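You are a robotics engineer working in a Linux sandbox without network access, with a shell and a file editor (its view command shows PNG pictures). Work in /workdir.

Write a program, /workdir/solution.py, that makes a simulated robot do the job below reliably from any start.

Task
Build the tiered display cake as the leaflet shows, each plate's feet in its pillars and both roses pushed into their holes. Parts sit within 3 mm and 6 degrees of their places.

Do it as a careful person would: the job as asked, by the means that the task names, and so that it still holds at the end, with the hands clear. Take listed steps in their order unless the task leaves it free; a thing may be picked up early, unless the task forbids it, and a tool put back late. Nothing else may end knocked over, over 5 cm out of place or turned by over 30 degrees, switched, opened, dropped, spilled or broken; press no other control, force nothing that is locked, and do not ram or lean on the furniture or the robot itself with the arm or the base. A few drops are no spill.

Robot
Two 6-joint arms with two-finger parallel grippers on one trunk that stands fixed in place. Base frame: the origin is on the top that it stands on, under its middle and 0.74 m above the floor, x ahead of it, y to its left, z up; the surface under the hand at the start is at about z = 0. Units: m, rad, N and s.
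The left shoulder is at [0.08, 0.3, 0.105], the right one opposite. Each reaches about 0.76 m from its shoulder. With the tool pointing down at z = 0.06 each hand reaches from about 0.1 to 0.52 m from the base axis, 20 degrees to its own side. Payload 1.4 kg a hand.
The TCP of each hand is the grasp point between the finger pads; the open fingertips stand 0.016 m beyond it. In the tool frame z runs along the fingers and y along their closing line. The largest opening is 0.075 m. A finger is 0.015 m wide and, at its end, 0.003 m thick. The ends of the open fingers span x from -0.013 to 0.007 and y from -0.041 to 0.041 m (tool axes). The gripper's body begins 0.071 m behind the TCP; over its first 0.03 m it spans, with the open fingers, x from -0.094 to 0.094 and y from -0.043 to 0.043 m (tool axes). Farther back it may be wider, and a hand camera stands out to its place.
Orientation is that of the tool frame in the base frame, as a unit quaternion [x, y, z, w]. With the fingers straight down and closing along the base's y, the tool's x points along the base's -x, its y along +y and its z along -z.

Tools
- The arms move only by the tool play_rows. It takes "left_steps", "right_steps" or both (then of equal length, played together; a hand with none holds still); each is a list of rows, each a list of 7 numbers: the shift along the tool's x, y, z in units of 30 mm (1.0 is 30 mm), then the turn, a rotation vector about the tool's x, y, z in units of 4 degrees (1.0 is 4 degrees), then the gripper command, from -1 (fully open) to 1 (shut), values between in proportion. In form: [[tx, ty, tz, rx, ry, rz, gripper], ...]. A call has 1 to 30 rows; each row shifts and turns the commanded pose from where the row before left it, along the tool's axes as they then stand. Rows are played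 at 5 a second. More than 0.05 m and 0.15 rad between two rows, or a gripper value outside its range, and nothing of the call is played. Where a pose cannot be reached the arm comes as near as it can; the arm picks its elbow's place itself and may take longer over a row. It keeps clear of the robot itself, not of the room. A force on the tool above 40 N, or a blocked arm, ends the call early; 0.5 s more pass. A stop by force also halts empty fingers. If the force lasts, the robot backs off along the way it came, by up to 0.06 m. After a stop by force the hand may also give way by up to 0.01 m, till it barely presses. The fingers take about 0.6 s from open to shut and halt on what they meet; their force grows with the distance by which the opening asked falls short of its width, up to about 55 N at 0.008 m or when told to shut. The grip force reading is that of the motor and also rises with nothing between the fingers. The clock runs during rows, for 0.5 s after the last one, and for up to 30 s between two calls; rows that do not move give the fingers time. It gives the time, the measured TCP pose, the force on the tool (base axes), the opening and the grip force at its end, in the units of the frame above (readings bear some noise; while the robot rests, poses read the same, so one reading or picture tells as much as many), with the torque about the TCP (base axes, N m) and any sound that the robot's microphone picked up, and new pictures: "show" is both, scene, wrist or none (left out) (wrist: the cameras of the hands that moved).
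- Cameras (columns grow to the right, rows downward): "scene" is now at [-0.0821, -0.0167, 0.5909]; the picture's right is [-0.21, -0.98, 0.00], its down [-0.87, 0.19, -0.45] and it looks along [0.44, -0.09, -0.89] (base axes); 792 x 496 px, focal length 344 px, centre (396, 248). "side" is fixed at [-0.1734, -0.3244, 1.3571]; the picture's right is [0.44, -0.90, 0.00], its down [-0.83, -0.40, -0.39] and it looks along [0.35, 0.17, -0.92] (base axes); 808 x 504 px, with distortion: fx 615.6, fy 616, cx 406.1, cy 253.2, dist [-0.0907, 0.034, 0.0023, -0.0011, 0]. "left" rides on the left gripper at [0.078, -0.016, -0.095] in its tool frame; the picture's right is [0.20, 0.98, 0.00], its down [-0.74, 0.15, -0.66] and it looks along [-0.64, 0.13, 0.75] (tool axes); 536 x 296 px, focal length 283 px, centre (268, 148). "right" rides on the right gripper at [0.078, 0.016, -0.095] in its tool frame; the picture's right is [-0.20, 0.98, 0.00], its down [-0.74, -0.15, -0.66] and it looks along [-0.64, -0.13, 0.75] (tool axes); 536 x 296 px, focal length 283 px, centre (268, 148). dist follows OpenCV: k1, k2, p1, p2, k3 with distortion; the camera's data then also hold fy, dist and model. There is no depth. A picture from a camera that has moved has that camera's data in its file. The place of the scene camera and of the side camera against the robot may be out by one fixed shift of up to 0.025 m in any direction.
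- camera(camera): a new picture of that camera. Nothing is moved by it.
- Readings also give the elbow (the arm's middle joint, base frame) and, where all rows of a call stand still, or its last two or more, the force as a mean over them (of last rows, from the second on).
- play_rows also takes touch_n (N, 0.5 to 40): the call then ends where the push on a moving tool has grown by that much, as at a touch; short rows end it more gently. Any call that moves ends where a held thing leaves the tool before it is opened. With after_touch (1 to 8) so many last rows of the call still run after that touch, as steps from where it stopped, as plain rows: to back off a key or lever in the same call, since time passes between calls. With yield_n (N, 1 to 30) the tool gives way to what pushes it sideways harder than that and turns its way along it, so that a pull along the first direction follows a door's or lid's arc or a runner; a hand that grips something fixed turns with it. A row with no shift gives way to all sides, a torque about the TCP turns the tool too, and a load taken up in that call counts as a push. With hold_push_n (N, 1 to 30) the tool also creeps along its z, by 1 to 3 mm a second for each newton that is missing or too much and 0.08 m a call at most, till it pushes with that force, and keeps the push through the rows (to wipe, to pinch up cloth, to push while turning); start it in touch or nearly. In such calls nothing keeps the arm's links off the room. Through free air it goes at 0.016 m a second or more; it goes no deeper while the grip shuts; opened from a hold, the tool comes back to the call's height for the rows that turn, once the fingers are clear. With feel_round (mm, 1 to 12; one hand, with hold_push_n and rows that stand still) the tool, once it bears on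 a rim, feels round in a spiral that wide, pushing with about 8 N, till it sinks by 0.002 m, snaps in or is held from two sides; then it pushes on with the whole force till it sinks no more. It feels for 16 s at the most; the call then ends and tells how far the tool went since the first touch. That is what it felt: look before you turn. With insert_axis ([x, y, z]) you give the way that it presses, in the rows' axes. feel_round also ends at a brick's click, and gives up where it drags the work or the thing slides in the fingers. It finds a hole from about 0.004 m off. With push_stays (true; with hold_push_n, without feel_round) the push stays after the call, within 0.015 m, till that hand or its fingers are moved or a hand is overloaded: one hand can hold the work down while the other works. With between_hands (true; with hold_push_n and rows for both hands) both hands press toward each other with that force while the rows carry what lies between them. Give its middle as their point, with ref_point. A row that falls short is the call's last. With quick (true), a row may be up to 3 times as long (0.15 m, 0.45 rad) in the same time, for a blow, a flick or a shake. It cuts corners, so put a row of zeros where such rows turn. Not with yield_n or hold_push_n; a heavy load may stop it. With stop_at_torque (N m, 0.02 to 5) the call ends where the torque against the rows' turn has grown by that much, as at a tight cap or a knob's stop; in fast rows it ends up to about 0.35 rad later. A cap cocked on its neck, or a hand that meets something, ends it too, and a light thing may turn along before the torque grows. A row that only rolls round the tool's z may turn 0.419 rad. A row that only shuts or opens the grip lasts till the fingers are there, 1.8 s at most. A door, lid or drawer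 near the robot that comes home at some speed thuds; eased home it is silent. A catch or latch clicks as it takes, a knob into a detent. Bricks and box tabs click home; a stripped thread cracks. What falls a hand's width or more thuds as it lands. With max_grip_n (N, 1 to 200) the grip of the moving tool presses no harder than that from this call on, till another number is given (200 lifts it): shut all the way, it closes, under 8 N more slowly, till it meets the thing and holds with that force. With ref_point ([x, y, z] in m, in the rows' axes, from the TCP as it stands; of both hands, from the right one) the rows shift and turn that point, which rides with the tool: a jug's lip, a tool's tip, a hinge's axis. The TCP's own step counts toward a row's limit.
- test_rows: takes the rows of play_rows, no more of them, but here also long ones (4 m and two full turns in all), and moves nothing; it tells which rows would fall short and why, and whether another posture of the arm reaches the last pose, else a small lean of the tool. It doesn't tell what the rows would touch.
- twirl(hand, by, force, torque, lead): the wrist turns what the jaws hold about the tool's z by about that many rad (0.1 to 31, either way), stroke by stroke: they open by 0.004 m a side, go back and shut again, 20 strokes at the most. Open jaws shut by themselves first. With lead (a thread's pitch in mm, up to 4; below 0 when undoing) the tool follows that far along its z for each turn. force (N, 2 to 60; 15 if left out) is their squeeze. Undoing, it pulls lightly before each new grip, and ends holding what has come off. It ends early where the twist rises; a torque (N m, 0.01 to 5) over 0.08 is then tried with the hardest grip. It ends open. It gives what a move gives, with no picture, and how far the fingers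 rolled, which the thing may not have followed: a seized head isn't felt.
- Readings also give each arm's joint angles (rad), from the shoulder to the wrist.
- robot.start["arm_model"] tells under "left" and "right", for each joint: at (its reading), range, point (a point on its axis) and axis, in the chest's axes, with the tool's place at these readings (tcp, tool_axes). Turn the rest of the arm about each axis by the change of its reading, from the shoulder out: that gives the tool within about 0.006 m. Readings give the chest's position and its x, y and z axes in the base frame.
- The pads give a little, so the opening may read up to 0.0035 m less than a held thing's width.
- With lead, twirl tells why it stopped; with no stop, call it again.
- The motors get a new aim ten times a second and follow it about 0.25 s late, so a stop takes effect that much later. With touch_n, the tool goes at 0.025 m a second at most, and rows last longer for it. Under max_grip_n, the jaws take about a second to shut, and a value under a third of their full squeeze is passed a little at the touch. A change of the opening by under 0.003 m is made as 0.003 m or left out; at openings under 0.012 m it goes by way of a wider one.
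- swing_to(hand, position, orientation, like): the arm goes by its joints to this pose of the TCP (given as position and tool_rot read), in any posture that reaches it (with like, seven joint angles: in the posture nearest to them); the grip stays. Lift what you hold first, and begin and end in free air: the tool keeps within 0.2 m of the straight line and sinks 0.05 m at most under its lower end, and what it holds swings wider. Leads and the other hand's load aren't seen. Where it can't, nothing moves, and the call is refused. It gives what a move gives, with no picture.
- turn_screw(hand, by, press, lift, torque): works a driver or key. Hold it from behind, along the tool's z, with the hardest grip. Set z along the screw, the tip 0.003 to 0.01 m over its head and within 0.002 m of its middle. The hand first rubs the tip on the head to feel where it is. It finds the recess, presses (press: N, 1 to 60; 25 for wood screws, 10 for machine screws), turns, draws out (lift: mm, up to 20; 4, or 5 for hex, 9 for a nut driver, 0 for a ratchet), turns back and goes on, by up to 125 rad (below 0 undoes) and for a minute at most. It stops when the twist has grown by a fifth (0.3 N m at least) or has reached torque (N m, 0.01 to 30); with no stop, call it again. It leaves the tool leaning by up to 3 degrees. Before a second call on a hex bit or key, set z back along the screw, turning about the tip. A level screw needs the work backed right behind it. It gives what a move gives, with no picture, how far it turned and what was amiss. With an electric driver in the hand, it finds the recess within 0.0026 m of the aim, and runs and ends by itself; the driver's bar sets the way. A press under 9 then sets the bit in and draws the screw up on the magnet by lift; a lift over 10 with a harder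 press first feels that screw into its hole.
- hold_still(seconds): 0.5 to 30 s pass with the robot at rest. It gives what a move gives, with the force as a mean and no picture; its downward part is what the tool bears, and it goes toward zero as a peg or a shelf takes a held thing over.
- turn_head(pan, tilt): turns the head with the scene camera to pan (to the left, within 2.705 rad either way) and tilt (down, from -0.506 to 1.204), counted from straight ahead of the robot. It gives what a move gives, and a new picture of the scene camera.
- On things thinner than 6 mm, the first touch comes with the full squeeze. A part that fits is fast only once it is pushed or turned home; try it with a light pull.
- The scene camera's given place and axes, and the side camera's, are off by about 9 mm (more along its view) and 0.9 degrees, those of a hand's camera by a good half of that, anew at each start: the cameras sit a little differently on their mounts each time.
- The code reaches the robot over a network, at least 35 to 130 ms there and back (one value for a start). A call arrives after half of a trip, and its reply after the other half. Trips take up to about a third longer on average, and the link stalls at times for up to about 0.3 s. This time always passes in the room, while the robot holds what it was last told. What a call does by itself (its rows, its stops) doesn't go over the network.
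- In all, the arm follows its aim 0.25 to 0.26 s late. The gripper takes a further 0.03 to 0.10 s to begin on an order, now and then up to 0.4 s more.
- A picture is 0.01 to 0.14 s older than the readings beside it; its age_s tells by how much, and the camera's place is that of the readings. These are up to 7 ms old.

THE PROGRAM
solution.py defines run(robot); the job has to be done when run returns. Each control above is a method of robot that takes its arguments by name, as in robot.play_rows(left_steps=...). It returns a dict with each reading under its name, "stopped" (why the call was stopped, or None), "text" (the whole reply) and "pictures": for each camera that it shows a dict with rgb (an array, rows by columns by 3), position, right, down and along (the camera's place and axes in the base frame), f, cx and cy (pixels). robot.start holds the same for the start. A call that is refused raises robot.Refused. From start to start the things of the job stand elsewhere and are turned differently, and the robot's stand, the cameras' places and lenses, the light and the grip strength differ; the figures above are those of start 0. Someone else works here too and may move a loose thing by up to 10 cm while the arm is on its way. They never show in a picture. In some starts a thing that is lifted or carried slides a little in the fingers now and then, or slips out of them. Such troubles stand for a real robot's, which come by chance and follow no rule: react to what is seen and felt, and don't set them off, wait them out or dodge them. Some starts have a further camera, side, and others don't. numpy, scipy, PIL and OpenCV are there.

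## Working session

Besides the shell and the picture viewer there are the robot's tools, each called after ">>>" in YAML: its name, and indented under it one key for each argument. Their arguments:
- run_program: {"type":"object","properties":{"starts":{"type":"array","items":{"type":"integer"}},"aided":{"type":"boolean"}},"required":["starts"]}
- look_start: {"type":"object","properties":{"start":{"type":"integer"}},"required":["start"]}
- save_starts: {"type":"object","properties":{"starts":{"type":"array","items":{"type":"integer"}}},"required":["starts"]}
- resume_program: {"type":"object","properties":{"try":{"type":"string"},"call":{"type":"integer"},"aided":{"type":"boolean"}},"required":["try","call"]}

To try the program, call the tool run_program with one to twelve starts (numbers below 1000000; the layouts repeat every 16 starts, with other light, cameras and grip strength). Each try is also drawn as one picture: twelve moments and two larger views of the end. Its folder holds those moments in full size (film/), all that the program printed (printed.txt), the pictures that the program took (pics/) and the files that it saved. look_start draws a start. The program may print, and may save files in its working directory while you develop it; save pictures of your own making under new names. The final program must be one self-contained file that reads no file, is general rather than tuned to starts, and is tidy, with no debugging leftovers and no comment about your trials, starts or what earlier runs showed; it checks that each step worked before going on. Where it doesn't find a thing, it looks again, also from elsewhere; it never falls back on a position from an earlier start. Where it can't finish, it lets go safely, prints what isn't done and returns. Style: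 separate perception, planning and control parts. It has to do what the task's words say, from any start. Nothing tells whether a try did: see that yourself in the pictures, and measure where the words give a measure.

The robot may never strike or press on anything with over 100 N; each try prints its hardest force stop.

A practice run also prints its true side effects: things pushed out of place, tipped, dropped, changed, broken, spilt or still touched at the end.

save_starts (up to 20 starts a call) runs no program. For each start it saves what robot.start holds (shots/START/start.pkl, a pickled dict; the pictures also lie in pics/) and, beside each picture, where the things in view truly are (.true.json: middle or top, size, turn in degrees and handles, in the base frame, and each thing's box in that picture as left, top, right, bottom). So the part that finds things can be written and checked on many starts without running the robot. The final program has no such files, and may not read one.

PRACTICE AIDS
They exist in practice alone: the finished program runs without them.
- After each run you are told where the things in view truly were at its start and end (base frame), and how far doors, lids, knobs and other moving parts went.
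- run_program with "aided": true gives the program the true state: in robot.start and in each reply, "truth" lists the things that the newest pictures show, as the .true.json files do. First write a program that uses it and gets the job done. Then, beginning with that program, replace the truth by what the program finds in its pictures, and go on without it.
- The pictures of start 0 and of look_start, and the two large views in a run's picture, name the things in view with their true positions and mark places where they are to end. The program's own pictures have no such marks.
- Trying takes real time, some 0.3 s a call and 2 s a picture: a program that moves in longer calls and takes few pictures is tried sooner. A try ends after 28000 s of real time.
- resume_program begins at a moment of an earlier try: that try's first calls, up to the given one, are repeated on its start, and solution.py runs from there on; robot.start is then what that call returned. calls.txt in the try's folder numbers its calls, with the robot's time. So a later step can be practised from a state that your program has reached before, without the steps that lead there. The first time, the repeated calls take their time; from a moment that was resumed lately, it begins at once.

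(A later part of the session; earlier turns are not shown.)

```bash
cd /workdir && sed -n 278,320p src/i_scene.py; sed -n 1,55p src/g_plan.py; cat src/e_calibrate.py
```

```text
    def locate_tier(self, rough):
        """A tier that is not yet built in, freshly seen, and the view of it. If it strayed, the head looks for it."""
        others = self.besides(self.tiers.get(rough.shape))
        for strayed in (False, True):
            if strayed:
                self.park_both()
                rough = find_tier(rough, self.look(), others)
            view = self.look_down(rough.centre, (0.22, 0.26, 0.3))
            seen = find_tier(rough, view, others)
            if seen.score >= 0.5:
                self.remember(seen)
                self.take_stock(view, 0.4)
                return seen, [view]
            self.futile.append((rough.centre, view.eye))
        raise Setback("it is not where it was")

    def follow_cake(self):
        """Looks whether the bottom tier was shifted or turned, and if so moves all that is built on it along."""
        cake, rough = self.tiers[BOTTOM], find_fixture(BOTTOM, self.look(), [0.0])
        stack = [cake] + [thing for thing in self.besides(cake) if norm(cake.local(thing.centre)[:2]) < 0.09]
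        rough = rough if rough and rough.score > 0.45 else cake
        view = self.look_down(rough.at(UP * BOTTOM.top), (0.27, 0.31))
        seen = fit(slide(rough, view, 0.01), [view], near(rough.frame, [0.01, 0.01, 1 * MM], 0.3 * DEG))
        motion = stack_motion(stack, seen.centre, view)
        change = gap(cake.frame, motion @ cake.frame)
        note("follow", rough, seen, change * ([1e3] * 3 + [57.3] * 3), view=view, things=[t.moved(motion) for t in stack])  #D
        if seen.score > 0.4 and (norm(change[:3]) > 3 * MM or norm(change[3:]) > 2 * DEG):
            for thing in stack:
                thing.frame = motion @ thing.frame

    def anchored(self, view, tier):
        """The view with its camera's pose corrected by what it shows of a tier that is in place, or None."""
        others = self.besides(tier) + [arm.held for arm in self.rig.arms if arm.load]
        seen = fit(tier, [view], near(tier.frame, 1.5 * MM, 0.4 * DEG), others)
        note("anchor", seen.score, gap(tier.frame, seen.frame) * ([1e3] * 3 + [57.3] * 3))  #D
        return view.placed(tier.frame @ inverse(seen.frame) @ view.frame, 0.3 * MM) if seen.score > 0.4 else None


@dataclass(frozen=True, eq=False)
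class Hold:
    """A way to hold a part, at any azimuth round its axis."""
    tool: np.ndarray    # the tool's pose in the part's frame
    back: np.ndarray    # the way by which the open hand leaves, in tool axes
    dislike: float = 0.0
    can_seat: bool = True


def grip_width(shape):
    return 4 * MM if shape in STANDS else 2 * shape.radius


def held_width(load):
    """The opening of the fingers round a load."""
    return load.shape.top - load.shape.bottom if end_to_end(load) else grip_width(load.shape)


def axis_holds(height, pad, leans, dislike=0.0, can_seat=True):
    """Holds across a small part's axis. At lean 0 the fingers point down along it."""
    return [Hold(pose(turn(1, np.pi - lean * DEG), UP * height) @ shift(-MM * np.array(pad)),
                 -0.035 * UP, dislike, can_seat)
            for lean in leans]


def rim_holds(shape):
    """Holds on a plate's rim, with the fingers as far in as the cake allows."""
    holds = []
    for bearing, flip, pitch in zip(*grid(DEG * np.array([-60, -45, -30, 0, 30, 60, 75, 90]), [1, -1], [0, 3 * DEG])):
        inward = np.array([np.sin(bearing), 0, np.cos(bearing)])
        centres = np.arange(0.03, 0.1, 0.2 * MM)[:, None] * inward
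        clear = ((distances(centres[:, ::2], ArmModel.FINGER[:, :2]) - ArmModel.FINGER[:, 2]).min(1)
                 > shape.profile[3, 0] + 2 * MM)
        plate = pose(turn(0, -flip * pitch)) @ pose(turn(0, -flip * np.pi / 2), centres[clear][0]) @ shift(-2 * MM * UP)
        holds.append(Hold(inverse(plate), -0.028 * inward, 20 * pitch + 1.5 * (-0.6 < bearing < 1.1)))
    return holds


def holds_for(shape):
    if shape in STANDS:
        return rim_holds(shape)
    leans = np.arange(-170, 181, 10)
    if shape is ROSE:
        return axis_holds(12 * MM, (-1, 0, 4), leans) + axis_holds(12 * MM, (0, 0, 9), leans, 0.7)
    depth, across = 17.5 - shape.radius / MM, leans[np.abs(np.sin(leans * DEG)) > 0.7]
    return (axis_holds(shape.top - 5 * MM, (0, 0, max(7, depth)), leans)
            + axis_holds((shape.top - 4 * MM) / 2, (-2, 0, depth), across, 0.5)
            + axis_holds(2 * MM, (-1, 0, depth), across, 1.5, can_seat=False)
            + [Hold(pose(turn(0, side * np.pi / 2), shape.middle) @ shift(-MM * np.array([aside, 0, depth])),
                    -0.035 * UP, 2 + abs(aside) / 4, can_seat=False) for side in (1, -1) for aside in (-4, 0, 4)])


@dataclass


def end_to_end(load):
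    return load.shape in (TALL, SHORT) and abs(load.axis[1]) > 0.7


def between_pads(load):
    """A small part as closing fingers leave it: centred between them and squared up by them."""
    axis = unit(load.axis * ([0, 1, 0] if end_to_end(load) else [1, 0, 1]))
    turned = rot(np.cross(load.axis, axis)) @ load.frame[:3, :3]
    return replace(load, frame=pose(turned, load.centre * [1, 0, 1]) @ shift(-load.shape.middle))


def likely_slips(part, tool, views, others, swivels):
    """For each swivel of a part between the pads, the slide along them at which the views' colours suit it best."""
    slides = MM * np.c_[tuple(grid(range(-12, 13, 2), [-1.5, 0, 1.5], range(-16, 25, 2)))] @ tool[:3, :3].T
    for swivel in swivels:
        turned, marks = part.moved(tool @ pose(turn(1, swivel)) @ inverse(tool)), -200 * norm(slides)
        for view in views:
            outline = Outline(turned, view, others, spacing=5)
            step = max(1.6, 1.2 * MM / view.pixel_size(part.centre))
            marks += (outline.agreement(view.project(outline.points[:, None] + slides), step) - 0.2).sum(0)
        yield replace(turned.moved(shift(slides[marks.argmax()])), score=marks.max())


def find_held(part, tool, views, others):
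    """The pose of a part in a hand, where it may have slid or swivelled."""
    is_tier = part.shape in STANDS
    spread = (2 * MM, 2 * DEG) if is_tier else (MM * np.array([2, 1.5, 2]), DEG * np.array([2, 4, 2]), tool[:3, :3])

    def refined(guess):
        return fit(guess, views, near(guess.frame, *spread), others, (8, 5, 3, 2))

    guesses = sorted(likely_slips(part, tool, views, others, np.linspace(-1, 1, 11) * (15 if is_tier else 35) * DEG),
                     key=lambda guess: -guess.score)
    unmoved, slipped = refined(part), max(map(refined, guesses[:4]), key=lambda thing: thing.support)
    plainer = slipped.support > 1.1 * unmoved.support + 5 and slipped.score > unmoved.score
    return slipped if plainer and (slipped.scores > 0.3).sum() >= (1 if is_tier else 2) else unmoved


def find_fingertips(pictures, expected):
    """The pixels of both fingertips, near those expected: the ends of what is dark in all of a hand's pictures."""
    zoom, light = 4, np.mean([colour[..., 1] for colour in pictures], 0)
    around = cv2.blur(cv2.morphologyEx(light, cv2.MORPH_CLOSE, np.ones((45, 45), np.uint8)), (9, 9))
    dark = cv2.resize(light / around, None, fx=zoom, fy=zoom) < 0.56
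    rows, columns = ((np.arange(count) + 0.5) / zoom - 0.5 for count in dark.shape)
    across = unit(expected[0] - expected[1])
    upward, tips = np.array([across[1], -across[0]]), []
    for guess in expected:
        labels, count = ndimage.label(dark & (np.hypot(columns - guess[0], rows[:, None] - guess[1]) < 50))
        if not count:
            return None
        row, column = np.nonzero(labels == np.argmax(np.bincount(labels[labels > 0])))
        finger = np.c_[columns[column], rows[row]]
        height = finger @ upward
        tips.append(finger[height > height.max() - 2].mean(0) + upward)
    return np.array(tips)


class Calibration:
    """Finds the errors of each arm's readings and camera mount from its pictures of the tiers, which stand level."""

    SPREAD = np.r_[[20 * MM] * 3, DEG * np.array([0.4, 1.5, 0.4, 0.3, 0.6, 0.3, 3, 2, 2]),
                   [5 * MM] * 3, [0.5 * DEG] * 3, [0.4] * 3]

    def __init__(self, models, homes):
        """homes: for each arm, a read pose at which the read position is nearly true."""
        self.models, self.homes, self.mounts = models, homes, [model.mount for model in models]
        self.reset()

    def reset(self):
        self.first_guesses, self.marks, self.tips = {}, {}, {}
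        self.sightings = {model: [] for model in self.models}
        self.values = np.zeros(len(self.models) * len(self.SPREAD))
        self.errors(self.values)

    def mark(self, tier):
        self.first_guesses[tier.shape] = self.marks[tier.shape] = tier
        self.values = np.r_[self.values, 0, 0, 0]

    def add(self, model, read_pose, lag, view, tier):
        to_camera = np.kron(np.eye(2), view.frame[:3, :3].T)
        covariance = to_camera @ tier.covariance @ to_camera.T + np.diag(np.repeat([0.4 * MM, 0.1 * DEG], 3) ** 2)
        self.sightings[model].append(
            (read_pose, lag, tier.shape, inverse(view.frame) @ tier.frame,
             np.linalg.inv(np.linalg.cholesky(covariance))))

    def errors(self, values):
        """Applies the values to the models, and tells how badly they then explain what was seen."""
        of_arms, of_marks = np.split(values, [len(self.models) * len(self.SPREAD)])
        for tier, (x, y, yaw) in zip(self.first_guesses.values(), 0.03 * of_marks.reshape(-1, 3)):
            self.marks[tier.shape] = replace(tier, frame=nudge(tier.frame, np.r_[x, y, 0, 0, 0, yaw]))
        errors = []
        for model, home, mount, x in zip(self.models, self.homes, self.mounts,
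                                         of_arms.reshape(len(self.models), -1) * self.SPREAD):
            model.skew, model.mount = nudge(home, x[:6]) @ inverse(home), nudge(mount, x[12:18])
            model.offsets, model.softness = x[6:12], 1 + x[18:]
            errors.append(gap(home, model.tool(model.true_joints(model.motors(home))))[:3] / (2 * MM))
            if self.sightings[model]:
                read_poses, lags, shapes, seen, scale = map(np.array, zip(*self.sightings[model]))
                cameras = model.tool(model.true_joints(np.nan_to_num(model.motors(read_poses)) + lags)) @ model.mount
                expected = inverse(cameras) @ np.array([self.marks[shape].frame for shape in shapes])
                errors += list(np.einsum("nij,nj->ni", scale, gap(seen, expected)))
            if model in self.tips:
                view, width, pixels = self.tips[model]
                errors += list((view.placed(model.mount).project(model.fingertips(width)) - pixels) / 0.7)
        return np.r_[values, 3 * np.arcsinh(np.concatenate(errors) / 3)]

    def solve(self):
        self.values = least_squares(self.errors, self.values, ftol=1e-3).x
        return float(np.sqrt(np.mean(self.errors(self.values)[len(self.values):] ** 2)))
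```

```bash
cd /workdir && cat src/d_find.py; cat /tmp/t74.py /tmp/t74b.py; cat dev/build.py dev/lib.py
```

```text
# The stretch of table (x, y) on which things are looked for.
AREA = np.array([[-0.06, -0.68], [0.62, 0.6]])
QUARTER = np.arange(-45, 45, 15) * DEG
DOWN = unit([[0.01, 0, -1]])


def best(things):
    return max(things, key=lambda thing: thing.score, default=None)


def area_spots(spacing):
    return np.c_[tuple(grid(*(np.arange(low, high, spacing) for low, high in AREA.T), [0.0]))]


def find_fixture(shape, view, yaws, height=0.0, lean=0.0, others=(), unsure=0.001):
    """Searches the whole table for a large thing that stands at a known height."""
    base = pose(turn(1, lean), UP * height)
    mark = apply(base, (shape.middle if lean else UP * shape.top)[None])
    spots = area_spots(0.05)
    spots = spots[view.shows(spots + mark, others) & (view.like(shape.material, view.project(spots + mark)) > 0.5)]
    guesses = [slide(Thing(shape, pose(turn(2, yaw), spot) @ base), view, 0.035, others)
               for spot in spots for yaw in yaws]
    guesses.sort(key=lambda thing: -thing.score)
    return best(fit(guess, [view], near(guess.frame, [0.02, 0.02, unsure], [unsure, unsure, 0.2]),
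                    others, (10, 7, 4, 2.5, 2))
                for guess in guesses[:4])


def find_tier(rough, view, others):
    """A loose tier as a view shows it: near where it was, or else upright at any place and height."""
    guess = slide(rough, view, 0.02, others)
    seen = fit(guess, [view], near(guess.frame, [0.01, 0.01, 0.3 * MM], [0.002, 0.002, 0.1]),
               others, (10, 6, 4, 2.5, 2))
    heights = np.arange(0.007, 0.22, 0.035) if seen.score < 0.5 else []
    return best([seen, *filter(None, (find_fixture(rough.shape, view, QUARTER, height, others=others, unsure=0.03)
                                      for height in heights))])


def stack_motion(stack, centre, view):
    """The motion on the table that takes a stack of things to a new centre and turns it as the view shows it."""
    def support(motion):
        moved = [thing.moved(motion) for thing in stack]
        return sum(fit(thing, [view], near(thing.frame, 1 * MM, 0.3 * DEG),
                       [other for other in moved if other is not thing], (3, 2)).support
                   for thing in moved)

    return max(pose(turn(2, np.arange(-45, 45, 1.5) * DEG), centre * [1, 1, 0]) @ shift(stack[0].centre * [-1, -1, 0]),
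               key=support)


def resting_poses(shape, spot, tilts=None):
    """The ways in which a small part can rest with its middle over a spot."""
    for tilt in np.array(tilts or ((0, 54, 84, 120, 150, 180) if shape is ROSE else (0, 90, 180))) * DEG:
        radius, height = (shape.profile - shape.middle[1:]).T
        lift = (radius * np.sin(tilt) - height * np.cos(tilt)).max()
        for azimuth in np.arange(0, 360, 30 if shape is ROSE else 15) * DEG if 0 < tilt < 3 else [0.0]:
            yield axis_frame(ring(np.sin(tilt), np.cos(tilt), azimuth), spot + UP * lift) @ shift(-shape.middle)


def resting_belief(thing, height=3 * MM):
    """A belief that a part keeps its tilt and height, which gives way to plain evidence."""
    tilt = (6 if thing.shape is ROSE and thing.axis[2] < 0.9 else 1.5) * DEG

    def belief(frame):
        moved = Thing(thing.shape, frame).centre - thing.centre
        turned = gap(thing.frame, frame)[3:]
        firm = np.r_[moved[2] / height, turned[:2] / tilt]
        return np.r_[moved[:2] / 0.01, turned[2] / 0.3, 2 * np.arcsinh(firm / 2)]
    return belief


def part_name(thing, view):
    if thing.shape is not ROSE:
        return "tall pillar" if thing.shape is TALL else "short pillar"
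    column, row = np.rint(view.project(thing.at(UP * 0.012))).astype(int)
    half = int(0.016 / view.pixel_size(thing.centre))
    patch = np.s_[max(row - half, 0):row + half, max(column - half, 0):column + half]
    weights = view.likeness[PETAL][patch] * view.colour[patch][..., 0] + 1e-6
    return "red rose" if np.average(view.hue[0][patch], weights=weights) > 1.15 else "pink rose"


def backdrop(eye, rays, things):
    """How far each ray goes before it meets one of the things or the table, and what it meets."""
    distances, materials = eye[2] / np.maximum(-rays[:, 2], 1e-3), np.full(len(rays), OPEN)
    for thing in things:
        ahead = np.flatnonzero(norm(np.cross(thing.centre - eye, rays)) < thing.shape.reach)
        distance, material = thing.cast(eye, rays[ahead])
        nearer = distance < distances[ahead]
        distances[ahead[nearer]] = distance[nearer]
        materials[ahead[nearer]] = material[nearer] if thing.shape in FACES else VAGUE
    return distances, materials


def levels_under(view, pixel, fixtures):
    """The heights of the faces on which a part that is seen at a pixel may lie."""
    levels = []
    for level in [0.0] + [thing.frame[2, 3] + face for thing in fixtures for face in FACES.get(thing.shape, ())]:
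        spot = view.on_level(pixel, level + 0.012)
        drop = backdrop(spot, DOWN, fixtures)[0][0]
        if abs(drop - 0.012) < 3 * MM and all(thing.shape.distance(thing.local(spot)) > -8 * MM for thing in fixtures):
            levels.append(level)
    return levels or [0.0]


# What gives a part away: a material, the shapes that have it, the backdrops that hide it, and its least half width.
CLUES = [(PETAL, [ROSE], [RIBBON, VAGUE], 4 * MM), (WHITE, [TALL, SHORT], PALE + [VAGUE, DARK], 4 * MM)]
# On a cake, only its gold band shows a pillar.
CLUES_ON_CAKE = {ROSE: CLUES, **{shape: CLUES + [(GOLD, [shape], [OPEN, WOOD, GOLD, RIM, DARK, VAGUE], 1 * MM)]
                                 for shape in (TALL, SHORT)}}


def find_parts(view, fixtures, farthest=1.0, clues=CLUES):
    """The pillars and roses that a view shows."""
    step = 2
    pixels = np.stack(np.meshgrid(*(np.arange(0, n, step) for n in view.size)), -1)
    rays = view.rays(pixels)
    distance, behind = (x.reshape(pixels.shape[:2]) for x in backdrop(view.eye, rays.reshape(-1, 3), fixtures))
    ground = view.eye + distance[..., None] * rays
    inside = (((ground[..., :2] > AREA[0]) & (ground[..., :2] < AREA[1])).all(-1) & (norm(ground) > 0.07)
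              & (distance < farthest))
    inside[inside] = view.shows(ground[inside])
    found, light = [], ndimage.gaussian_filter(view.colour[::step, ::step, 0], 2) ** 2
    for material, shapes, alike, thinnest in clues:
        mask = ndimage.binary_fill_holes((view.likeness[material, ::step, ::step] > 0.6) & ndimage.binary_erosion(
            inside & ~np.isin(behind, alike), iterations=2))
        for _ in range(24 if material == WHITE else 4):
            for part in found:
                covered = np.zeros_like(mask)
                covered[mask] = part.cast(view.eye, rays[mask])[1] != OPEN
                mask &= ~ndimage.binary_dilation(covered, iterations=2)
            thickness = ndimage.distance_transform_edt(mask) * step * distance / view.focal
            seed = np.unravel_index(np.argmax(ndimage.gaussian_filter(thickness, 1) * (thickness >= thinnest) * light),
                                    mask.shape)
            if thickness[seed] < thinnest:
                break
            apart = norm(rays - rays[seed]) * distance[seed]
            pixel = pixels[mask & (apart < (0.012 if material == GOLD else 0.03))].mean(0)
            part = explain_patch([view], pixel, shapes, fixtures + found,
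                                 levels_under(view, pixel, fixtures), material == GOLD)
            mask &= apart > 0.01
            if part.score > 0.42 and all(norm(part.centre - other.centre) > 0.014 for other in found + fixtures):
                found.append(part)
    return found


def explain_patch(views, pixel, shapes, others, levels, is_band=False):
    """The part and pose that best account for a patch of the first view, and suit the other views."""
    fits = []
    for level in levels:
        guesses = []
        for shape in shapes:
            for frame in resting_poses(shape, UP * level):
                guess = Thing(shape, frame)
                mark = guess.at(UP * (shape.top - 6 * MM)) if is_band else guess.centre
                guess = guess.moved(shift(views[0].on_level(pixel, mark[2]) - mark))
                guess = slide(guess, views[0], 0.01 if is_band else 0.018, others)
                guess.score += sum(slide(guess, view, 2.5 * MM, others).score for view in views[1:])
                guesses.append(guess)
        guesses.sort(key=lambda thing: -thing.score)
        fits += [fit(guess, views, resting_belief(guess), others, (4, 2.5, 1.5))
                 for guess in guesses[:12 if is_band else 5]]
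    return best(replace(part, score=part.score * min(1.0, 0.3 + Outline(part, views[0], others).share),
                        name=part_name(part, views[0])) for part in fits)
exec(open('/workdir/dev/lib.py').read())
for run in sys.argv[1:]:
    k,shape=5,MIDDLE
    b=state(run,k); M={a.hand:a.model for a in b.rig.arms}
    for m in M.values(): m.shunned.clear(); print('offsets',np.degrees(m.offsets).round(1))
    part=b.tiers[shape]
    print([(t.name or next(k for k,v in SH.items() if v is t.shape),t.centre[:2].round(3).tolist()) for t in b.things if t not in b.seated])
    sf=lambda hand,width,load=None: Space(M[hand],b.besides(part),bulk_of(M[other_hand(hand)],parked(M[other_hand(hand)])),width,load)
    st=LEAFLET_STEPS[k]; D=Delivery(shape,nearest_turn(b.tiers[st.base].frame@shift(st.place),part.frame),sf)
    print(run,'direct',{h:(D.direct[h].min().round(1),np.isfinite(D.direct[h]).sum()) for h in HANDS})
    tools=part.frame@D.grasps; back=(tools[...,:3,:3]@D.backs[...,None])[...,0]
    for hand in HANDS:
        c=strain(sf(hand,.018),tools,back); print(' pick',hand,np.isfinite(c).sum(),c.min(),'reachable',(M[hand].slack(M[hand].solve(tools))>.04).sum())
    m=D.picking(part); print(m and (m.hand,m.cost,m.tool[:3,2]))
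exec(open('/workdir/dev/lib.py').read())
def nm(t): return t.name or next((k for k,v in SH.items() if v is t.shape),'robot')
for run in sys.argv[1:]:
    k,shape=5,MIDDLE
    b=state(run,k); M={a.hand:a.model for a in b.rig.arms}
    for m in M.values(): m.shunned.clear()
    part=b.tiers[shape]; b.loose=[p for p in b.loose if not b.on_a_tier(p)]
    sf=lambda hand,width,load=None: Space(M[hand],b.besides(part),bulk_of(M[other_hand(hand)],parked(M[other_hand(hand)])),width,load)
    st=LEAFLET_STEPS[k]; D=Delivery(shape,nearest_turn(b.tiers[st.base].frame@shift(st.place),part.frame),sf)
    m=D.picking(part); print(run,m and (m.hand,m.cost,m.tool[:3,2]))
    tools=part.frame@D.grasps; back=(tools[...,:3,:3]@D.backs[...,None])[...,0]
    for hand in HANDS:
        sp=sf(hand,.018); Q=np.array([M[hand].solve(shift(s*back)@tools) for s in (0,1)]); sl=M[hand].slack(Q).min(0); ok=sl>-.03; idx=np.argwhere(ok)
        g=np.array([sp.gaps(q[ok])/sp.WANTED[sp.group] for q in Q]); room=g.min((0,2)); key=np.minimum(room+.2,(sl[ok]-.04)*10); seen=Counter()
        for n in np.argsort(-key)[:200]:
            h,a=idx[n]; seen[h//2]+=1
            if seen[h//2]>3 or key[n]<-.9: continue
            s,j=np.unravel_index(g[:,n].argmin(),g[:,n].shape); c=sp.spheres(Q[s,h,a])[j]; t=min(sp.things,key=lambda t:t.shape.distance(t.local(c)))
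            print(' ',hand,'hold',h,'z',tools[h,a,:3,2].round(2),'slack %.2f room %.2f'%(sl[h,a],room[n]),'q',np.degrees(Q[0,h,a]).round(),np.degrees(Q[1,h,a]).round(),'s',s,'grp',sp.group[j],c.round(2),nm(t),'%.0f'%(1e3*(t.shape.distance(t.local(c))-sp.radii[j])))
import glob,sys,re
src=''.join(open(f).read() for f in sorted(glob.glob('/workdir/src/*.py')))
if sys.argv[1:]==['final']:
    src=''.join(l for l in src.splitlines(True) if not l.rstrip().endswith('#D')).replace('\n         bench.','\n        bench.')
else:
    src+=open('/workdir/dev/dbg.py').read()+''.join(open(f).read() if f.endswith('.py') else '\nSTATE=%r\n'%__import__('base64').b64encode(open(f,'rb').read()) for f in sys.argv[1:])+'''
_run=run
def run(robot):
    t=time.process_time()
    try: _run(Counted(robot))
    except Exception: note(traceback.format_exc()); print(traceback.format_exc()[-600:])
    note('cpu',time.process_time()-t,'rss',__import__('resource').getrusage(0).ru_maxrss>>10)
'''
compile(src,'solution.py','exec'); open('/workdir/solution.py','w').write(src); print(len(src.splitlines()),'lines')
import glob,pickle,sys,time,json
sys.path.insert(0,'/workdir/dev')
for _f in sorted(glob.glob('/workdir/src/*.py')): exec(compile(open(_f).read(),_f,'exec'))
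np.set_printoptions(precision=3,suppress=True,linewidth=200)
from mont import mont
def draw(view,things,s=2,others=(),mask=False,crop=None):
    im=cv2.resize(view.rgb,None,fx=s,fy=s,interpolation=cv2.INTER_CUBIC)
    if mask:
        v,u=np.mgrid[0:view.size[1]:2,0:view.size[0]:2]; h=view.bulk.hides(view.eye,view.eye+view.rays(np.c_[u.ravel(),v.ravel()])*2).reshape(u.shape)
        for c in cv2.findContours(h.astype('uint8'),cv2.RETR_LIST,cv2.CHAIN_APPROX_SIMPLE)[0]: cv2.polylines(im,[c*2*s],True,(255,0,255))
    for t in things:
        o=Outline(t,view,[x for x in list(things)+list(others) if x is not t])
        if not len(o.points): continue
        m,p=o.measure(2)
        for px,q in zip(o.pixels,p*np.exp(-.5*m*m)): cv2.circle(im,tuple(np.rint(((px+.5)*s-.5)*16).astype(int)),12,(0,0,255) if q>.3 else (255,0,0),-1,cv2.LINE_AA,4)
        cv2.putText(im,f'{t.name} {t.score:.2f}',tuple((view.project(t.centre)*s+[10,10]).astype(int)),0,.45,(0,255,255))
    if crop:
        c=(view.project(things[0].centre)*s); im=cv2.getRectSubPix(im,(crop*s,crop*s),tuple(map(float,np.rint(c)+.5)))
    return im
def picframe(p): return pose(Rotation.from_matrix(np.c_[p['right'],p['down'],p['along']]).as_matrix(),p['position'])
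ARMS={h:ArmModel(h) for h in HANDS}
def logview(l,C=None):
    o=l['last']; v=View(l['pic'],picframe(l['pic']),None)
    A={h:ArmModel(h) for h in HANDS}
    if C is not None:
        A[l['cam']].base=C@inverse(v.frame)@A[l['cam']].base; v.frame=C
    v.bulk=Bulk([(A[h],A[h].joints(o[h+'_joint angles']),o[h+'_width']) for h in HANDS]); return v
def bundle(pairs,fixed={},pose_sig=(.01,.1),others=lambda t,v:()):
    """pairs: (thing, view). Solves dr,dz per circle. fixed: {(r,z):(fix_r,fix_z)}"""
    keys={};blocks=[]
    for t,v in pairs:
        o=Outline(t,v,others(t,v)); 
        if len(o.points)<12: continue
        m,p=o.measure(3); P=apply(inverse(t.frame),o.points); sh=t.shape
        d=np.abs(norm(P[:,None,:2]-sh.origins[:,:2])-sh.start)+np.abs(P[:,None,2]-sh.origins[:,2]); c=d.argmin(1); ok=d.min(1)<1e-6
        loc=(o.points-v.eye)@v.frame[:3,:3]; sl=v.focal*np.c_[o.normals,-(o.normals*loc[:,:2]).sum(1)/loc[:,2]]/loc[:,2:]@v.frame[:3,:3].T
        A=np.c_[sl,np.cross(o.points-t.frame[:3,3],sl)]; B=np.zeros((len(A),80)); sl=sl@t.frame[:3,:3]
        for i in np.where(ok)[0]:
            og=sh.origins[c[i]]; k=(round(sh.start[c[i]]*1e3,1),round(og[2]*1e3,1)); j=keys.setdefault(k,len(keys))
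            B[i,2+2*j]=sl[i]@unit((P[i]-og)*[1,1,0])*MM; B[i,3+2*j]=sl[i,2]*MM; B[i,int(og[2]<0)]=sl[i]@(np.sign(og)*[1,1,0])*MM
        blocks.append((A[ok],B[ok],m[ok],p[ok]))
    left=[b[2] for b in blocks]
    for sc in (2,1,.7,.7):
        H=np.eye(80)*.05; g=np.zeros(80)
        for k,f in fixed.items():
            for a in (0,1):
                if f[a] and k in keys: H[2+2*keys[k]+a,2+2*keys[k]+a]=1e9
        S=[]
        for (A,B,m,p),l in zip(blocks,left):
            w=p/(1+(l/sc)**2); Ai=np.linalg.inv(A.T@(w[:,None]*A)+np.diag(np.repeat(1/np.array(pose_sig)**2,3))); AB=A.T@(w[:,None]*B)
            H+=B.T@(w[:,None]*B)-AB.T@Ai@AB; g+=B.T@(w*m)-AB.T@Ai@A.T@(w*m); S.append((w,Ai))
        x=np.linalg.solve(H,g); left=[m-B@x-A@Ai@A.T@(w*(m-B@x)) for (A,B,m,p),(w,Ai) in zip(blocks,S)]
    sd=np.sqrt(np.diag(np.linalg.inv(H))); Ball=np.concatenate([b[1] for b in blocks]); l=np.concatenate(left); p=np.concatenate([b[3] for b in blocks])
    print('views',len(blocks),'holes %+.2f±%.2f feet %+.2f±%.2f'%(x[0],sd[0],x[1],sd[1]))
    for k,j in sorted(keys.items(),key=lambda a:a[0][::-1]):
        s=Ball[:,2+2*j]!=0; print('  (%5.1f,%5.1f) -> r %.2f±%.2f z %.2f±%.2f  n %d plain %.2f med %.2f'%(*k,k[0]+x[2+2*j],sd[2+2*j],k[1]+x[3+2*j],sd[3+2*j],s.sum(),p[s].mean(),np.median(abs(l[s]))))
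def truth_of(s):
    T=[]
    for f in glob.glob(f'/workdir/shots/{s%16}/pics/*.true.json'):
        for t in json.load(open(f))['things']:
            if not any(t['centre']==u['centre'] for u in T): T.append(t)
    return T
SH={k:v for k,v in list(globals().items()) if isinstance(v,Shape)}|{'S0':STANDS[MIDDLE],'S1':STANDS[TOP],'B0':BRACKETS[MIDDLE],'B1':BRACKETS[TOP],'B2':BRACKETS[RACK]}
def note(*a,**k): pass
def true_near(p): return ''
def rundir(r): return sorted(glob.glob(f'/workdir/runs/*{r}'))[-1]
def records(r):
    d=rundir(r); out={}
    with open(d+'/views.pkl','rb') as f:
        while True:
            try: x=pickle.load(f); x['dir']=d; out[x['n']]=x
            except EOFError: return out
def unpack(L): return [Thing(SH[k],f,n,s) for k,f,n,s in L if k]
def recview(x):
    b=Bulk.__new__(Bulk); b.__dict__.update(x['bulk'])
    if 'png' in x: rgb=cv2.imdecode(x['png'],1)
    else:
        calls=[int(l.split()[0]) for l in open(x['dir']+'/calls.txt') if 'camera' in l]
        files=sorted([f for f in glob.glob(x['dir']+'/pics/*.png') if '/000_' not in f],key=lambda f:int(f.split('/')[-1].split('_')[0]))
        rgb=cv2.imread(files[calls.index(x['call'])])[...,::-1].copy()
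    return View(dict(rgb=rgb,f=x['f'],cx=x['middle'][0]+.5,cy=x['middle'][1]+.5),x['frame'],b,x['balance'])
def layout(s):
    T=truth_of(s); th={}; loose=[]
    for t in T:
        c=np.array(t['centre']); n=t['name']
        if 'tier' in n:
            sh={'b':BOTTOM,'m':MIDDLE,'t':TOP}[n[0]]; th[sh]=Thing(sh,shift([c[0],c[1],0 if sh is BOTTOM else STAND_HEIGHT]),n)
            if sh in STANDS: th[STANDS[sh]]=Thing(STANDS[sh],th[sh].frame)
        elif n=='leaflet':
            f=pose(turn(2,(t['yaw']+90)*DEG)@turn(1,LEAFLET_LEAN),c); th[LEAFLET]=Thing(LEAFLET,shift([-.022,0,0])@f@shift(-LEAFLET.middle))
        elif 'pillar' in n or 'rose' in n:
            sh=ROSE if 'rose' in n else TALL if 'tall' in n else SHORT; ti=t['tilt']*DEG
            loose.append(Thing(sh,axis_frame(ring(np.sin(ti),np.cos(ti),(t['yaw']-90)*DEG),c)@shift(-sh.middle),n.replace('sugar ','')))
    th[RACK]=Thing(RACK,shift(th[BOTTOM].frame[:3,3]+[0,.285,0]))
    th[BRACKETS[RACK]]=Thing(BRACKETS[RACK],th[RACK].frame)
    return th,loose
class _U(pickle.Unpickler):
    def persistent_load(s,k): return None if k in('*robot','*none') else np.zeros((296,536,3),'uint8') if k=='*pic' else SH.get(k) or globals()[k]
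def state(r,n=0): return _U(open(sorted(glob.glob(rundir(r)+'/state_*.pkl'))[n],'rb')).load()[1]
class Refused(Exception): pass
```

```bash
cd /workdir && cat src/f_space.py; cat dev/dbg.py; python3 /tmp/t74b.py 048_start74
```

```text
# ======================================================================================
# Planning
# ======================================================================================

WIDEST = 0.075
POLE = [Thing(drum(50, 0, 75), shift([0.0, 0.0, 0.0])), Thing(drum(30, 0, 600), shift([-0.02, 0.0, 0.0])),
        Thing(drum(70, 0, 600), shift([-0.085, 0.0, 0.0])), Thing(drum(110, 500, 700), shift([-0.06, 0.0, 0.0]))]
ARM_FEET = [Thing(Board((100, 220, 80), VAGUE), shift([0.05, y, 0.0])) for y in (0.3, -0.3)]


class Space:
    """All that one arm, with a given opening and load, has to keep clear of."""

    # The gap wanted at close work by the base, upper arm, forearm, wrist, hand, fingers and load.
    WANTED = MM * np.array([1, 22, 22, 20, 12, 5, 5])
    # A further berth that they give to things on the table; the long links' bulk is known only roughly.
    BERTH = MM * np.array([0, 18, 12, 4, 0, 0, 0])
    FARTHEST = 0.68

    def __init__(self, model, things, other_arm, width=WIDEST, load=None, floor=0.0):
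        self.model, self.things, self.other_arm = model, list(things) + POLE + ARM_FEET, other_arm
        self.width, self.load, self.floor = width, load, floor
        self.keeps_level = bool(load) and load.shape in STANDS
        self.radii, self.group = model.radii, model.group
        if load:
            self.radii = np.r_[self.radii, load.shape.spheres[1]]
            self.group = np.r_[self.group, np.full(len(load.shape.spheres[1]), 6)]

    def spheres(self, q):
        centres = self.model.spheres(q, self.width)
        if not self.load:
            return centres
        return np.concatenate([centres, apply(self.model.tool(q), self.load.at(self.load.shape.spheres[0]))], -2)

    def gaps(self, q):
        """For each posture, the gap between each sphere of the arm and what is nearest to it."""
        centres = self.spheres(np.atleast_2d(q))
        gaps = np.minimum(centres[..., 2] + 3.5 * MM * (self.group == 5), self.FARTHEST - centres[..., 0])
        for thing in self.things:
            berth = self.BERTH[self.group] * (thing not in POLE + ARM_FEET) + 4 * MM * (thing.shape is LEAFLET)
            close = ((centres - thing.centre) ** 2).sum(-1) < (thing.shape.reach + self.radii + berth + 0.03) ** 2
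            close = np.nonzero(close & (self.group > (thing in ARM_FEET)))
            if close[1].size:
                distance = thing.shape.distance(thing.local(centres[close]))
                gaps[close] = np.minimum(gaps[close], distance - berth[close[1]])
        own = self.group < 2
        for which, others, radii in [(self.group > 2, centres[:, own], self.radii[own]),
                                     *([(self.group > 0, *self.other_arm)] if self.other_arm else [])]:
            gaps[:, which] = np.minimum(gaps[:, which], (distances(centres[:, which], others) - radii).min(-1))
        # The robot keeps a wide and uncertain berth round the arms' feet, so gaps to those count for less.
        feet = np.min([foot.shape.distance(foot.local(centres)) for foot in ARM_FEET], 0) - self.radii
        feet = np.where((self.group > 1) & (self.group < 6), np.maximum(feet - 14 * MM, 0.25 * feet), 1.0)
        return np.where(self.group > 0, np.minimum(gaps - self.radii, feet), 1.0)

    def crowded(self, q):
        """Whether the other arm would be in the way of work in this posture."""
        return (distances(self.spheres(q), self.other_arm[0]) - self.other_arm[1] - self.radii[:, None]).min() < 0.06

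    def room(self, q, wanted=None):
        """For each posture, the tightest gap as a share of the gap wanted; below 0 if out of reach."""
        q = np.atleast_2d(q)
        wanted = self.WANTED[self.group] if wanted is None else wanted
        room = np.full(len(q), -9.0)
        usable = np.flatnonzero(self.model.slack(q) > 0.03)
        for first in range(0, len(usable), 200):
            some = usable[first:first + 200]
            room[some] = (self.gaps(q[some]) / wanted).min(1)
        return room

    def daring(self, q):
        """How high the load is carried and how far a tier is tilted, in units of a harmless amount."""
        if not self.load:
            return np.zeros((len(q), 2))
        frames = self.model.tool(q) @ self.load.frame
        return np.c_[frames[:, 2, 3] / 0.06, np.arccos(np.clip(frames[:, 2, 2], -1, 1)) * self.keeps_level / (8 * DEG)]

    def detour(self, random, spread):
        """A random change of posture; with a tier in the hand, one that does not tilt it."""
        change = random.normal(0, spread, 6)
        if self.keeps_level:
            change[3], change[5] = -change[1] - change[2], 0.0
        return change

    def route(self, start, goal, margin=0.022):
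        """Corners of a way through joint space that stays clear and above the floor, or None (RRT-connect).

        Near its ends the way may be as tight as they are. It carries the load as low and level as it can.
        """
        ends = np.array([start, goal])
        end_gaps, end_centres, end_daring = self.gaps(ends), self.spheres(ends), self.daring(ends).max(0)
        least_slack, attempt = min(self.model.slack(ends).min() - 0.02, 0.02), 0

        def free(a, b):
            q = np.linspace(a, b, 2 + int(np.abs(b - a).max() / 0.035))
            if (self.daring(q) > end_daring + 1 + attempt / 300).any():
                return False
            centres = self.spheres(q)
            gone = norm(centres - end_centres[:, None])
            lowest = np.minimum((end_centres[:, None, :, 2] - 3 * MM + 0.15 * gone).min(0), self.floor + self.radii)
            return ((centres[..., 2] >= lowest)[:, self.group > 2].all() and self.model.slack(q).min() > least_slack
                    and (self.gaps(q) >= np.minimum((end_gaps[:, None] - 2 * MM + 0.1 * gone).min(0), margin)).all())

        if free(start, goal):
            return [goal]
        random, trees = np.random.default_rng(len(self.model.shunned)), [[[start]], [[goal]]]
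        for attempt in range(1500):
            grown, other = trees[attempt % 2], trees[1 - attempt % 2]
            target = np.clip(start + random.random() * (goal - start) + self.detour(random, 0.3 + attempt / 500),
                             self.model.LOW + [0.1, 0.1, 0.6, 0.1, 0.1, 0.1], self.model.HIGH - 0.1)
            branch = min(grown, key=lambda way: norm(way[-1] - target))
            corner = branch[-1] + (target - branch[-1]) * min(1.0, random.uniform(0.1, 0.7) / norm(target - branch[-1]))
            if not free(branch[-1], corner):
                continue
            grown.append(branch + [corner])
            rest = min(other, key=lambda way: norm(way[-1] - corner))
            if free(corner, rest[-1]):
                way = (grown[-1] + rest[::-1])[::1 if attempt % 2 == 0 else -1]
                corners, at = [], 0
                while at < len(way) - 1:
                    at = next(n for n in range(len(way) - 1, at, -1) if n == at + 1 or free(way[at], way[n]))
                    corners.append(way[at])
                return corners
        return None


def parked(model):
    """The posture in which an arm waits while the other one works."""
    return model.solve(pose(turn(2, 0.3 * model.side) @ turn(1, 135 * DEG), [0.28, 0.39 * model.side, 0.27]))


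def bulk_of(model, q, width=WIDEST, load=None, drops=(0.0,)):
    """Centres and radii of the spheres that the other arm has to keep out of, also as this one sinks by the drops."""
    space = Space(model, [], None, width, load)
    radii = space.radii + MM * np.array([6, 12, 12, 12, 12, 0, 0])[space.group]
    return np.concatenate([space.spheres(q) - drop * UP for drop in drops]), np.tile(radii, len(drops))


def distances(a, b):
    """Distances between all points of a and all points of b."""
    squares = (a ** 2).sum(-1)[..., None] + (b ** 2).sum(-1)[..., None, :] - 2 * a @ np.swapaxes(b, -1, -2)
    return np.sqrt(np.maximum(squares, 0))


def effort(q, start):
    return norm((q - start) * [1, 1, 1, 0.6, 0.6, 0.4])


def viewpoints(space, target, ranges, elevations, margin=0.025, asides=(0,)):
    """Postures in which the hand's camera has the target ahead of the fingers, and its poses there."""
    azimuth, elevation, distance, roll, aside = grid(np.arange(0, 360, 20) * DEG, np.array(elevations) * DEG, ranges,
                                                     np.arange(0, 360, 30) * DEG, np.array(asides) * DEG)
    outward = ring(np.cos(elevation), np.sin(elevation), azimuth)
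    cameras = (axis_frame(-outward, target + distance[:, None] * outward)
               @ pose(turn(2, roll) @ turn(1, aside) @ turn(0, -9 * DEG)))
    q = space.model.solve(cameras @ inverse(space.model.mount))
    good = (space.room(q, margin) > 1) & (space.model.slack(q) > 0.08)
    good[good] = (space.spheres(q[good])[..., 2] - space.radii)[:, space.group > 2].min(1) > space.floor
    return q[good], cameras[good]


def varied(postures, count, start):
    """Some postures that differ as much as they can, in an order that keeps the ways short."""
    chosen = list(postures[np.argsort(effort(postures, start))[:1]])
    while len(chosen) < min(count, len(postures)):
        chosen.append(postures[np.argmax(effort(postures[:, None], np.array(chosen)).min(1))])
    while chosen:
        start = chosen.pop(int(np.argmin(effort(np.array(chosen), start))))
        yield start

import pickle, time, traceback, os, re
np.set_printoptions(precision=4, suppress=True, linewidth=220)
_N = [0]; RIG = []; TRUTH = []
def _fmt(a):
    if isinstance(a, (float, np.floating)): return '%.3g' % a
    if isinstance(a, Thing): return '<%s %s tilt %.1f az %.0f s %.2f>' % (a.name, a.centre, np.degrees(np.arccos(np.clip(a.axis[2], -1, 1))), np.degrees(np.arctan2(a.axis[1], a.axis[0])), a.score)
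    if isinstance(a, list): return '[' + ' '.join(map(_fmt, a)) + ']'
    return str(a)
SHAPES = lambda: {k: v for k, v in globals().items() if isinstance(v, Shape)} | {'S0':STANDS[MIDDLE],'S1':STANDS[TOP],'B0':BRACKETS[MIDDLE],'B1':BRACKETS[TOP],'B2':BRACKETS[RACK]}
def _pack(t): return (next((k for k, v in SHAPES().items() if v is t.shape), None), t.frame, t.name, t.score)
def note(*a, view=None, things=(), others=()):
    tag = ''
    for v in ([] if view is None else view if isinstance(view, list) else [view]):
        _N[0] += 1; tag += ' #%d' % _N[0]
        with open('views.pkl', 'ab') as f:
            pickle.dump(dict(n=_N[0], png=cv2.imencode('.png', v.rgb)[1], q=v.q, widths=v.widths, tag=str(a[0]), call=v.call, cam=v.cam, frame=v.frame, f=v.focal, middle=v.middle, balance=v.balance, bulk=v.bulk.__dict__, truth=v.truth, things=[_pack(t) for t in things if t], others=[_pack(t) for t in others]), f)
    with open('log.txt', 'a') as f: print('c%d' % RIG[0].calls, *map(_fmt, a), tag, file=f)
class Counted:
    def __init__(s, robot): s.r = robot; s.calls = 0; s.start = robot.start; s.Refused = robot.Refused; s.truth = robot.start.get('truth'); RIG[:] = [s]; [s.start.setdefault('pictures', {}).update(robot.camera(camera=c)['pictures']) for c in ('left', 'right', 'scene') if c not in s.start.get('pictures', {})]
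    def __getattr__(s, n):
        def call(**k):
            s.calls += 1; o = getattr(s.r, n)(**k); s.last = o
            if n == 'camera': s.truth = o.get('truth')
            extra = [l for l in o['text'].split('\n') if re.search(r'sound|click|thud|short|keeps clear|crack', l) and 'pillar' not in l]
            if o.get('stopped') or extra: note('!!', n, o.get('stopped'), extra)
            return o
        return call
_look = Rig.look
def look(self, arm=None):
    v = _look(self, arm); v.call = RIG[0].calls; v.cam = arm.hand if arm else 'scene'; v.truth = RIG[0].truth; v.q = [a.q for a in self.arms]; v.widths = [a.width for a in self.arms]; return v
Rig.look = look
def true_near(p):
    T = RIG[0].truth or []
    t = min(T, key=lambda t: norm(p - np.array(t['centre'])), default=None)
    return t and 'TRUE %s %s tilt %s yaw %s' % (t['name'], t['centre'], t['tilt'], t['yaw'])
_play = Arm.play
def play(self, corners, *a, **k):
    try: _play(self, corners, *a, **k)
    finally:
        with open('trace.txt', 'a') as f: print('c%d' % RIG[0].calls, self.hand, traceback.extract_stack(limit=2)[0].name, (self.tool[:3, 3] * 1e3).round(1), 'lead', (gap(self.tool, self.model.tool(self.aim)) * ([1e3] * 3 + [57.3] * 3)).round(1), 'q', np.degrees(self.q).round(0), np.degrees(self.aim - self.q).round(1), 'F', self.read('wrist_force'), 'w', self.width, file=f)
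Arm.play = play
class _P(pickle.Pickler):
    def persistent_id(s, o):
        if isinstance(o, Shape): return next((k for k, v in SHAPES().items() if v is o), None)
        if isinstance(o, np.ndarray) and o.shape == (296, 536, 3): return '*pic'
        if isinstance(o, Counted): return '*robot'
        if isinstance(o, View): return '*none' if not any(o is t[0] for t in s.tips.values()) else None
        if isinstance(o, type) and globals().get(o.__name__) is o: return o.__name__
class _U(pickle.Unpickler):
    def find_class(s, m, n): return Exception if n == 'Refused' else super().find_class(m, n)
    def persistent_load(s, k): return RIG[0] if k == '*robot' else np.zeros((296, 536, 3), 'uint8') if k == '*pic' else None if k == '*none' else SHAPES().get(k) or globals()[k]
def checkpoint(bench, *more):
    for v, _, _ in bench.calibration.tips.values():
        for k in ('colour', 'hue', 'contrast', 'likeness', 'rgb', 'truth'): v.__dict__.pop(k, None)
    with open('state_%04d.pkl' % RIG[0].calls, 'wb') as f: p = _P(f); p.tips = bench.calibration.tips; p.dump((RIG[0].calls, bench, *more))
    note('checkpoint', *more)
def restore(bench, steps):
    if 'STATE' not in globals(): return bench, steps
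    import io, base64
    RIG[0].calls, bench, done, *more = _U(io.BytesIO(base64.b64decode(STATE))).load(); bench.rig.take(RIG[0].start)
    return bench, done
048_start74 ('right', np.float64(10.674812440451067), array([ 0.864,  0.5  , -0.052]))
  left hold 29 z [-0.1  -0.99 -0.05] slack 0.33 room -0.30 q [-73.  52. 108. -67. -23.  91.] [-76.  51. 111. -69. -20.  91.] s 0 grp 2 [ 0.17 -0.05  0.06] BOTTOM 5
  left hold 27 z [ 0.99 -0.1  -0.05] slack 0.19 room -0.34 q [ -83.   53.  100.  -51.   77. -103.] [ -83.   50.  109.  -55.   77. -103.] s 1 grp 5 [ 0.22 -0.11  0.07] BOTTOM -2
  left hold 26 z [ 0.99 -0.1   0.  ] slack 0.19 room -0.44 q [-83.  57. 100. -67.  77. -90.] [-83.  54. 109. -73.  77. -90.] s 1 grp 5 [ 0.22 -0.11  0.02] BOTTOM -2
  left hold 28 z [-0.1  -0.99  0.  ] slack 0.24 room -0.47 q [-73.  54. 108. -72. -23.  90.] [-76.  53. 111. -74. -20.  90.] s 0 grp 2 [ 0.17 -0.05  0.04] BOTTOM 2
  left hold 25 z [-0.07 -1.   -0.05] slack 0.26 room -0.49 q [-73.  50. 113. -70. -21.  91.] [-76.  48. 118. -73. -18.  91.] s 1 grp 4 [ 0.29 -0.16  0.02] BOTTOM -6
  left hold 29 z [-0.14 -0.99 -0.05] slack 0.32 room -0.53 q [-72.  52. 109. -67. -26.  91.] [-75.  51. 112. -69. -23.  91.] s 0 grp 2 [ 0.17 -0.05  0.06] BOTTOM 0
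  left hold 25 z [-0.1  -0.99 -0.05] slack 0.26 room -0.57 q [-72.  50. 114. -70. -24.  91.] [-75.  48. 118. -73. -21.  91.] s 0 grp 4 [ 0.19 -0.08  0.05] BOTTOM -7
  left hold 25 z [-0.03 -1.   -0.05] slack 0.27 room -0.62 q [-74.  50. 113. -70. -18.  91.] [-77.  49. 117. -72. -15.  91.] s 1 grp 5 [ 0.11 -0.21  0.07] robot -3
  left hold 22 z [ 0.98 -0.21  0.  ] slack 0.22 room -0.68 q [-83.  55. 105. -70.  71. -90.] [-84.  52. 113. -75.  72. -90.] s 0 grp 4 [ 0.14 -0.29  0.07] robot 24
  left hold 23 z [ 0.98 -0.21 -0.05] slack 0.28 room -0.68 q [-83.  52. 105. -58.  71. -99.] [-84.  48. 114. -62.  72. -99.] s 0 grp 4 [ 0.14 -0.29  0.08] robot 25
  left hold 26 z [ 1.   -0.07  0.  ] slack 0.14 room -0.69 q [-84.  58.  98. -66.  80. -90.] [-84.  55. 107. -72.  80. -90.] s 0 grp 4 [ 0.09 -0.17  0.04] robot -8
  left hold 22 z [ 0.98 -0.17  0.  ] slack 0.22 room -0.78 q [-84.  56. 103. -69.  74. -90.] [-85.  53. 111. -74.  75. -90.] s 1 grp 4 [ 0.13 -0.27  0.07] robot 14
  right hold 29 z [ 0.86  0.5  -0.05] slack 0.06 room 0.40 q [-52.  31. 161. -82.  81.  70.] [-53.  31. 154. -73.  82.  68.] s 0 grp 2 [ 0.16 -0.43  0.08] robot 23
  right hold 29 z [ 0.85  0.53 -0.05] slack 0.05 room 0.51 q [-51.  30. 159. -75.  82.  67.] [-52.  30. 152. -67.  83.  64.] s 1 grp 4 [ 0.32 -0.5   0.02] B0 105
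  right hold 29 z [ 0.83  0.56 -0.05] slack 0.03 room 0.51 q [-50.  29. 157. -68.  84.  62.] [-51.  29. 150. -59.  84.  60.] s 1 grp 4 [ 0.33 -0.5   0.02] B0 105
  right hold 25 z [ 0.91  0.41 -0.05] slack 0.02 room -0.26 q [-59.  29. 166. -80.  83.  66.] [-62.  25. 158. -57.  85.  54.] s 0 grp 2 [ 0.13 -0.42  0.08] robot -6
  right hold 25 z [ 0.9   0.44 -0.05] slack 0.01 room 0.04 q [-58.  27. 164. -72.  84.  61.] [-61.  23. 155. -45.  86.  47.] s 0 grp 2 [ 0.14 -0.43  0.09] robot 4
  right hold 25 z [ 0.88  0.47 -0.05] slack -0.00 room 0.18 q [-58.  25. 161. -62.  85.  56.] [-60.  22. 151. -31.  86.  37.] s 0 grp 2 [ 0.15 -0.44  0.09] robot 16
  right hold 21 z [ 0.94  0.34 -0.05] slack -0.01 room -0.56 q [-67.  20. 168. -55.  86.  48.] [-71.  22. 145.  29.  87. -16.] s 0 grp 2 [ 0.11 -0.42  0.1 ] robot -12
  right hold 21 z [ 0.93  0.37 -0.05] slack -0.01 room -0.89 q [-66.  17. 164. -39.  86.  38.] [-70.  26. 140.  42.  87. -27.] s 1 grp 3 [ 0.16 -0.56  0.02] robot 121
```

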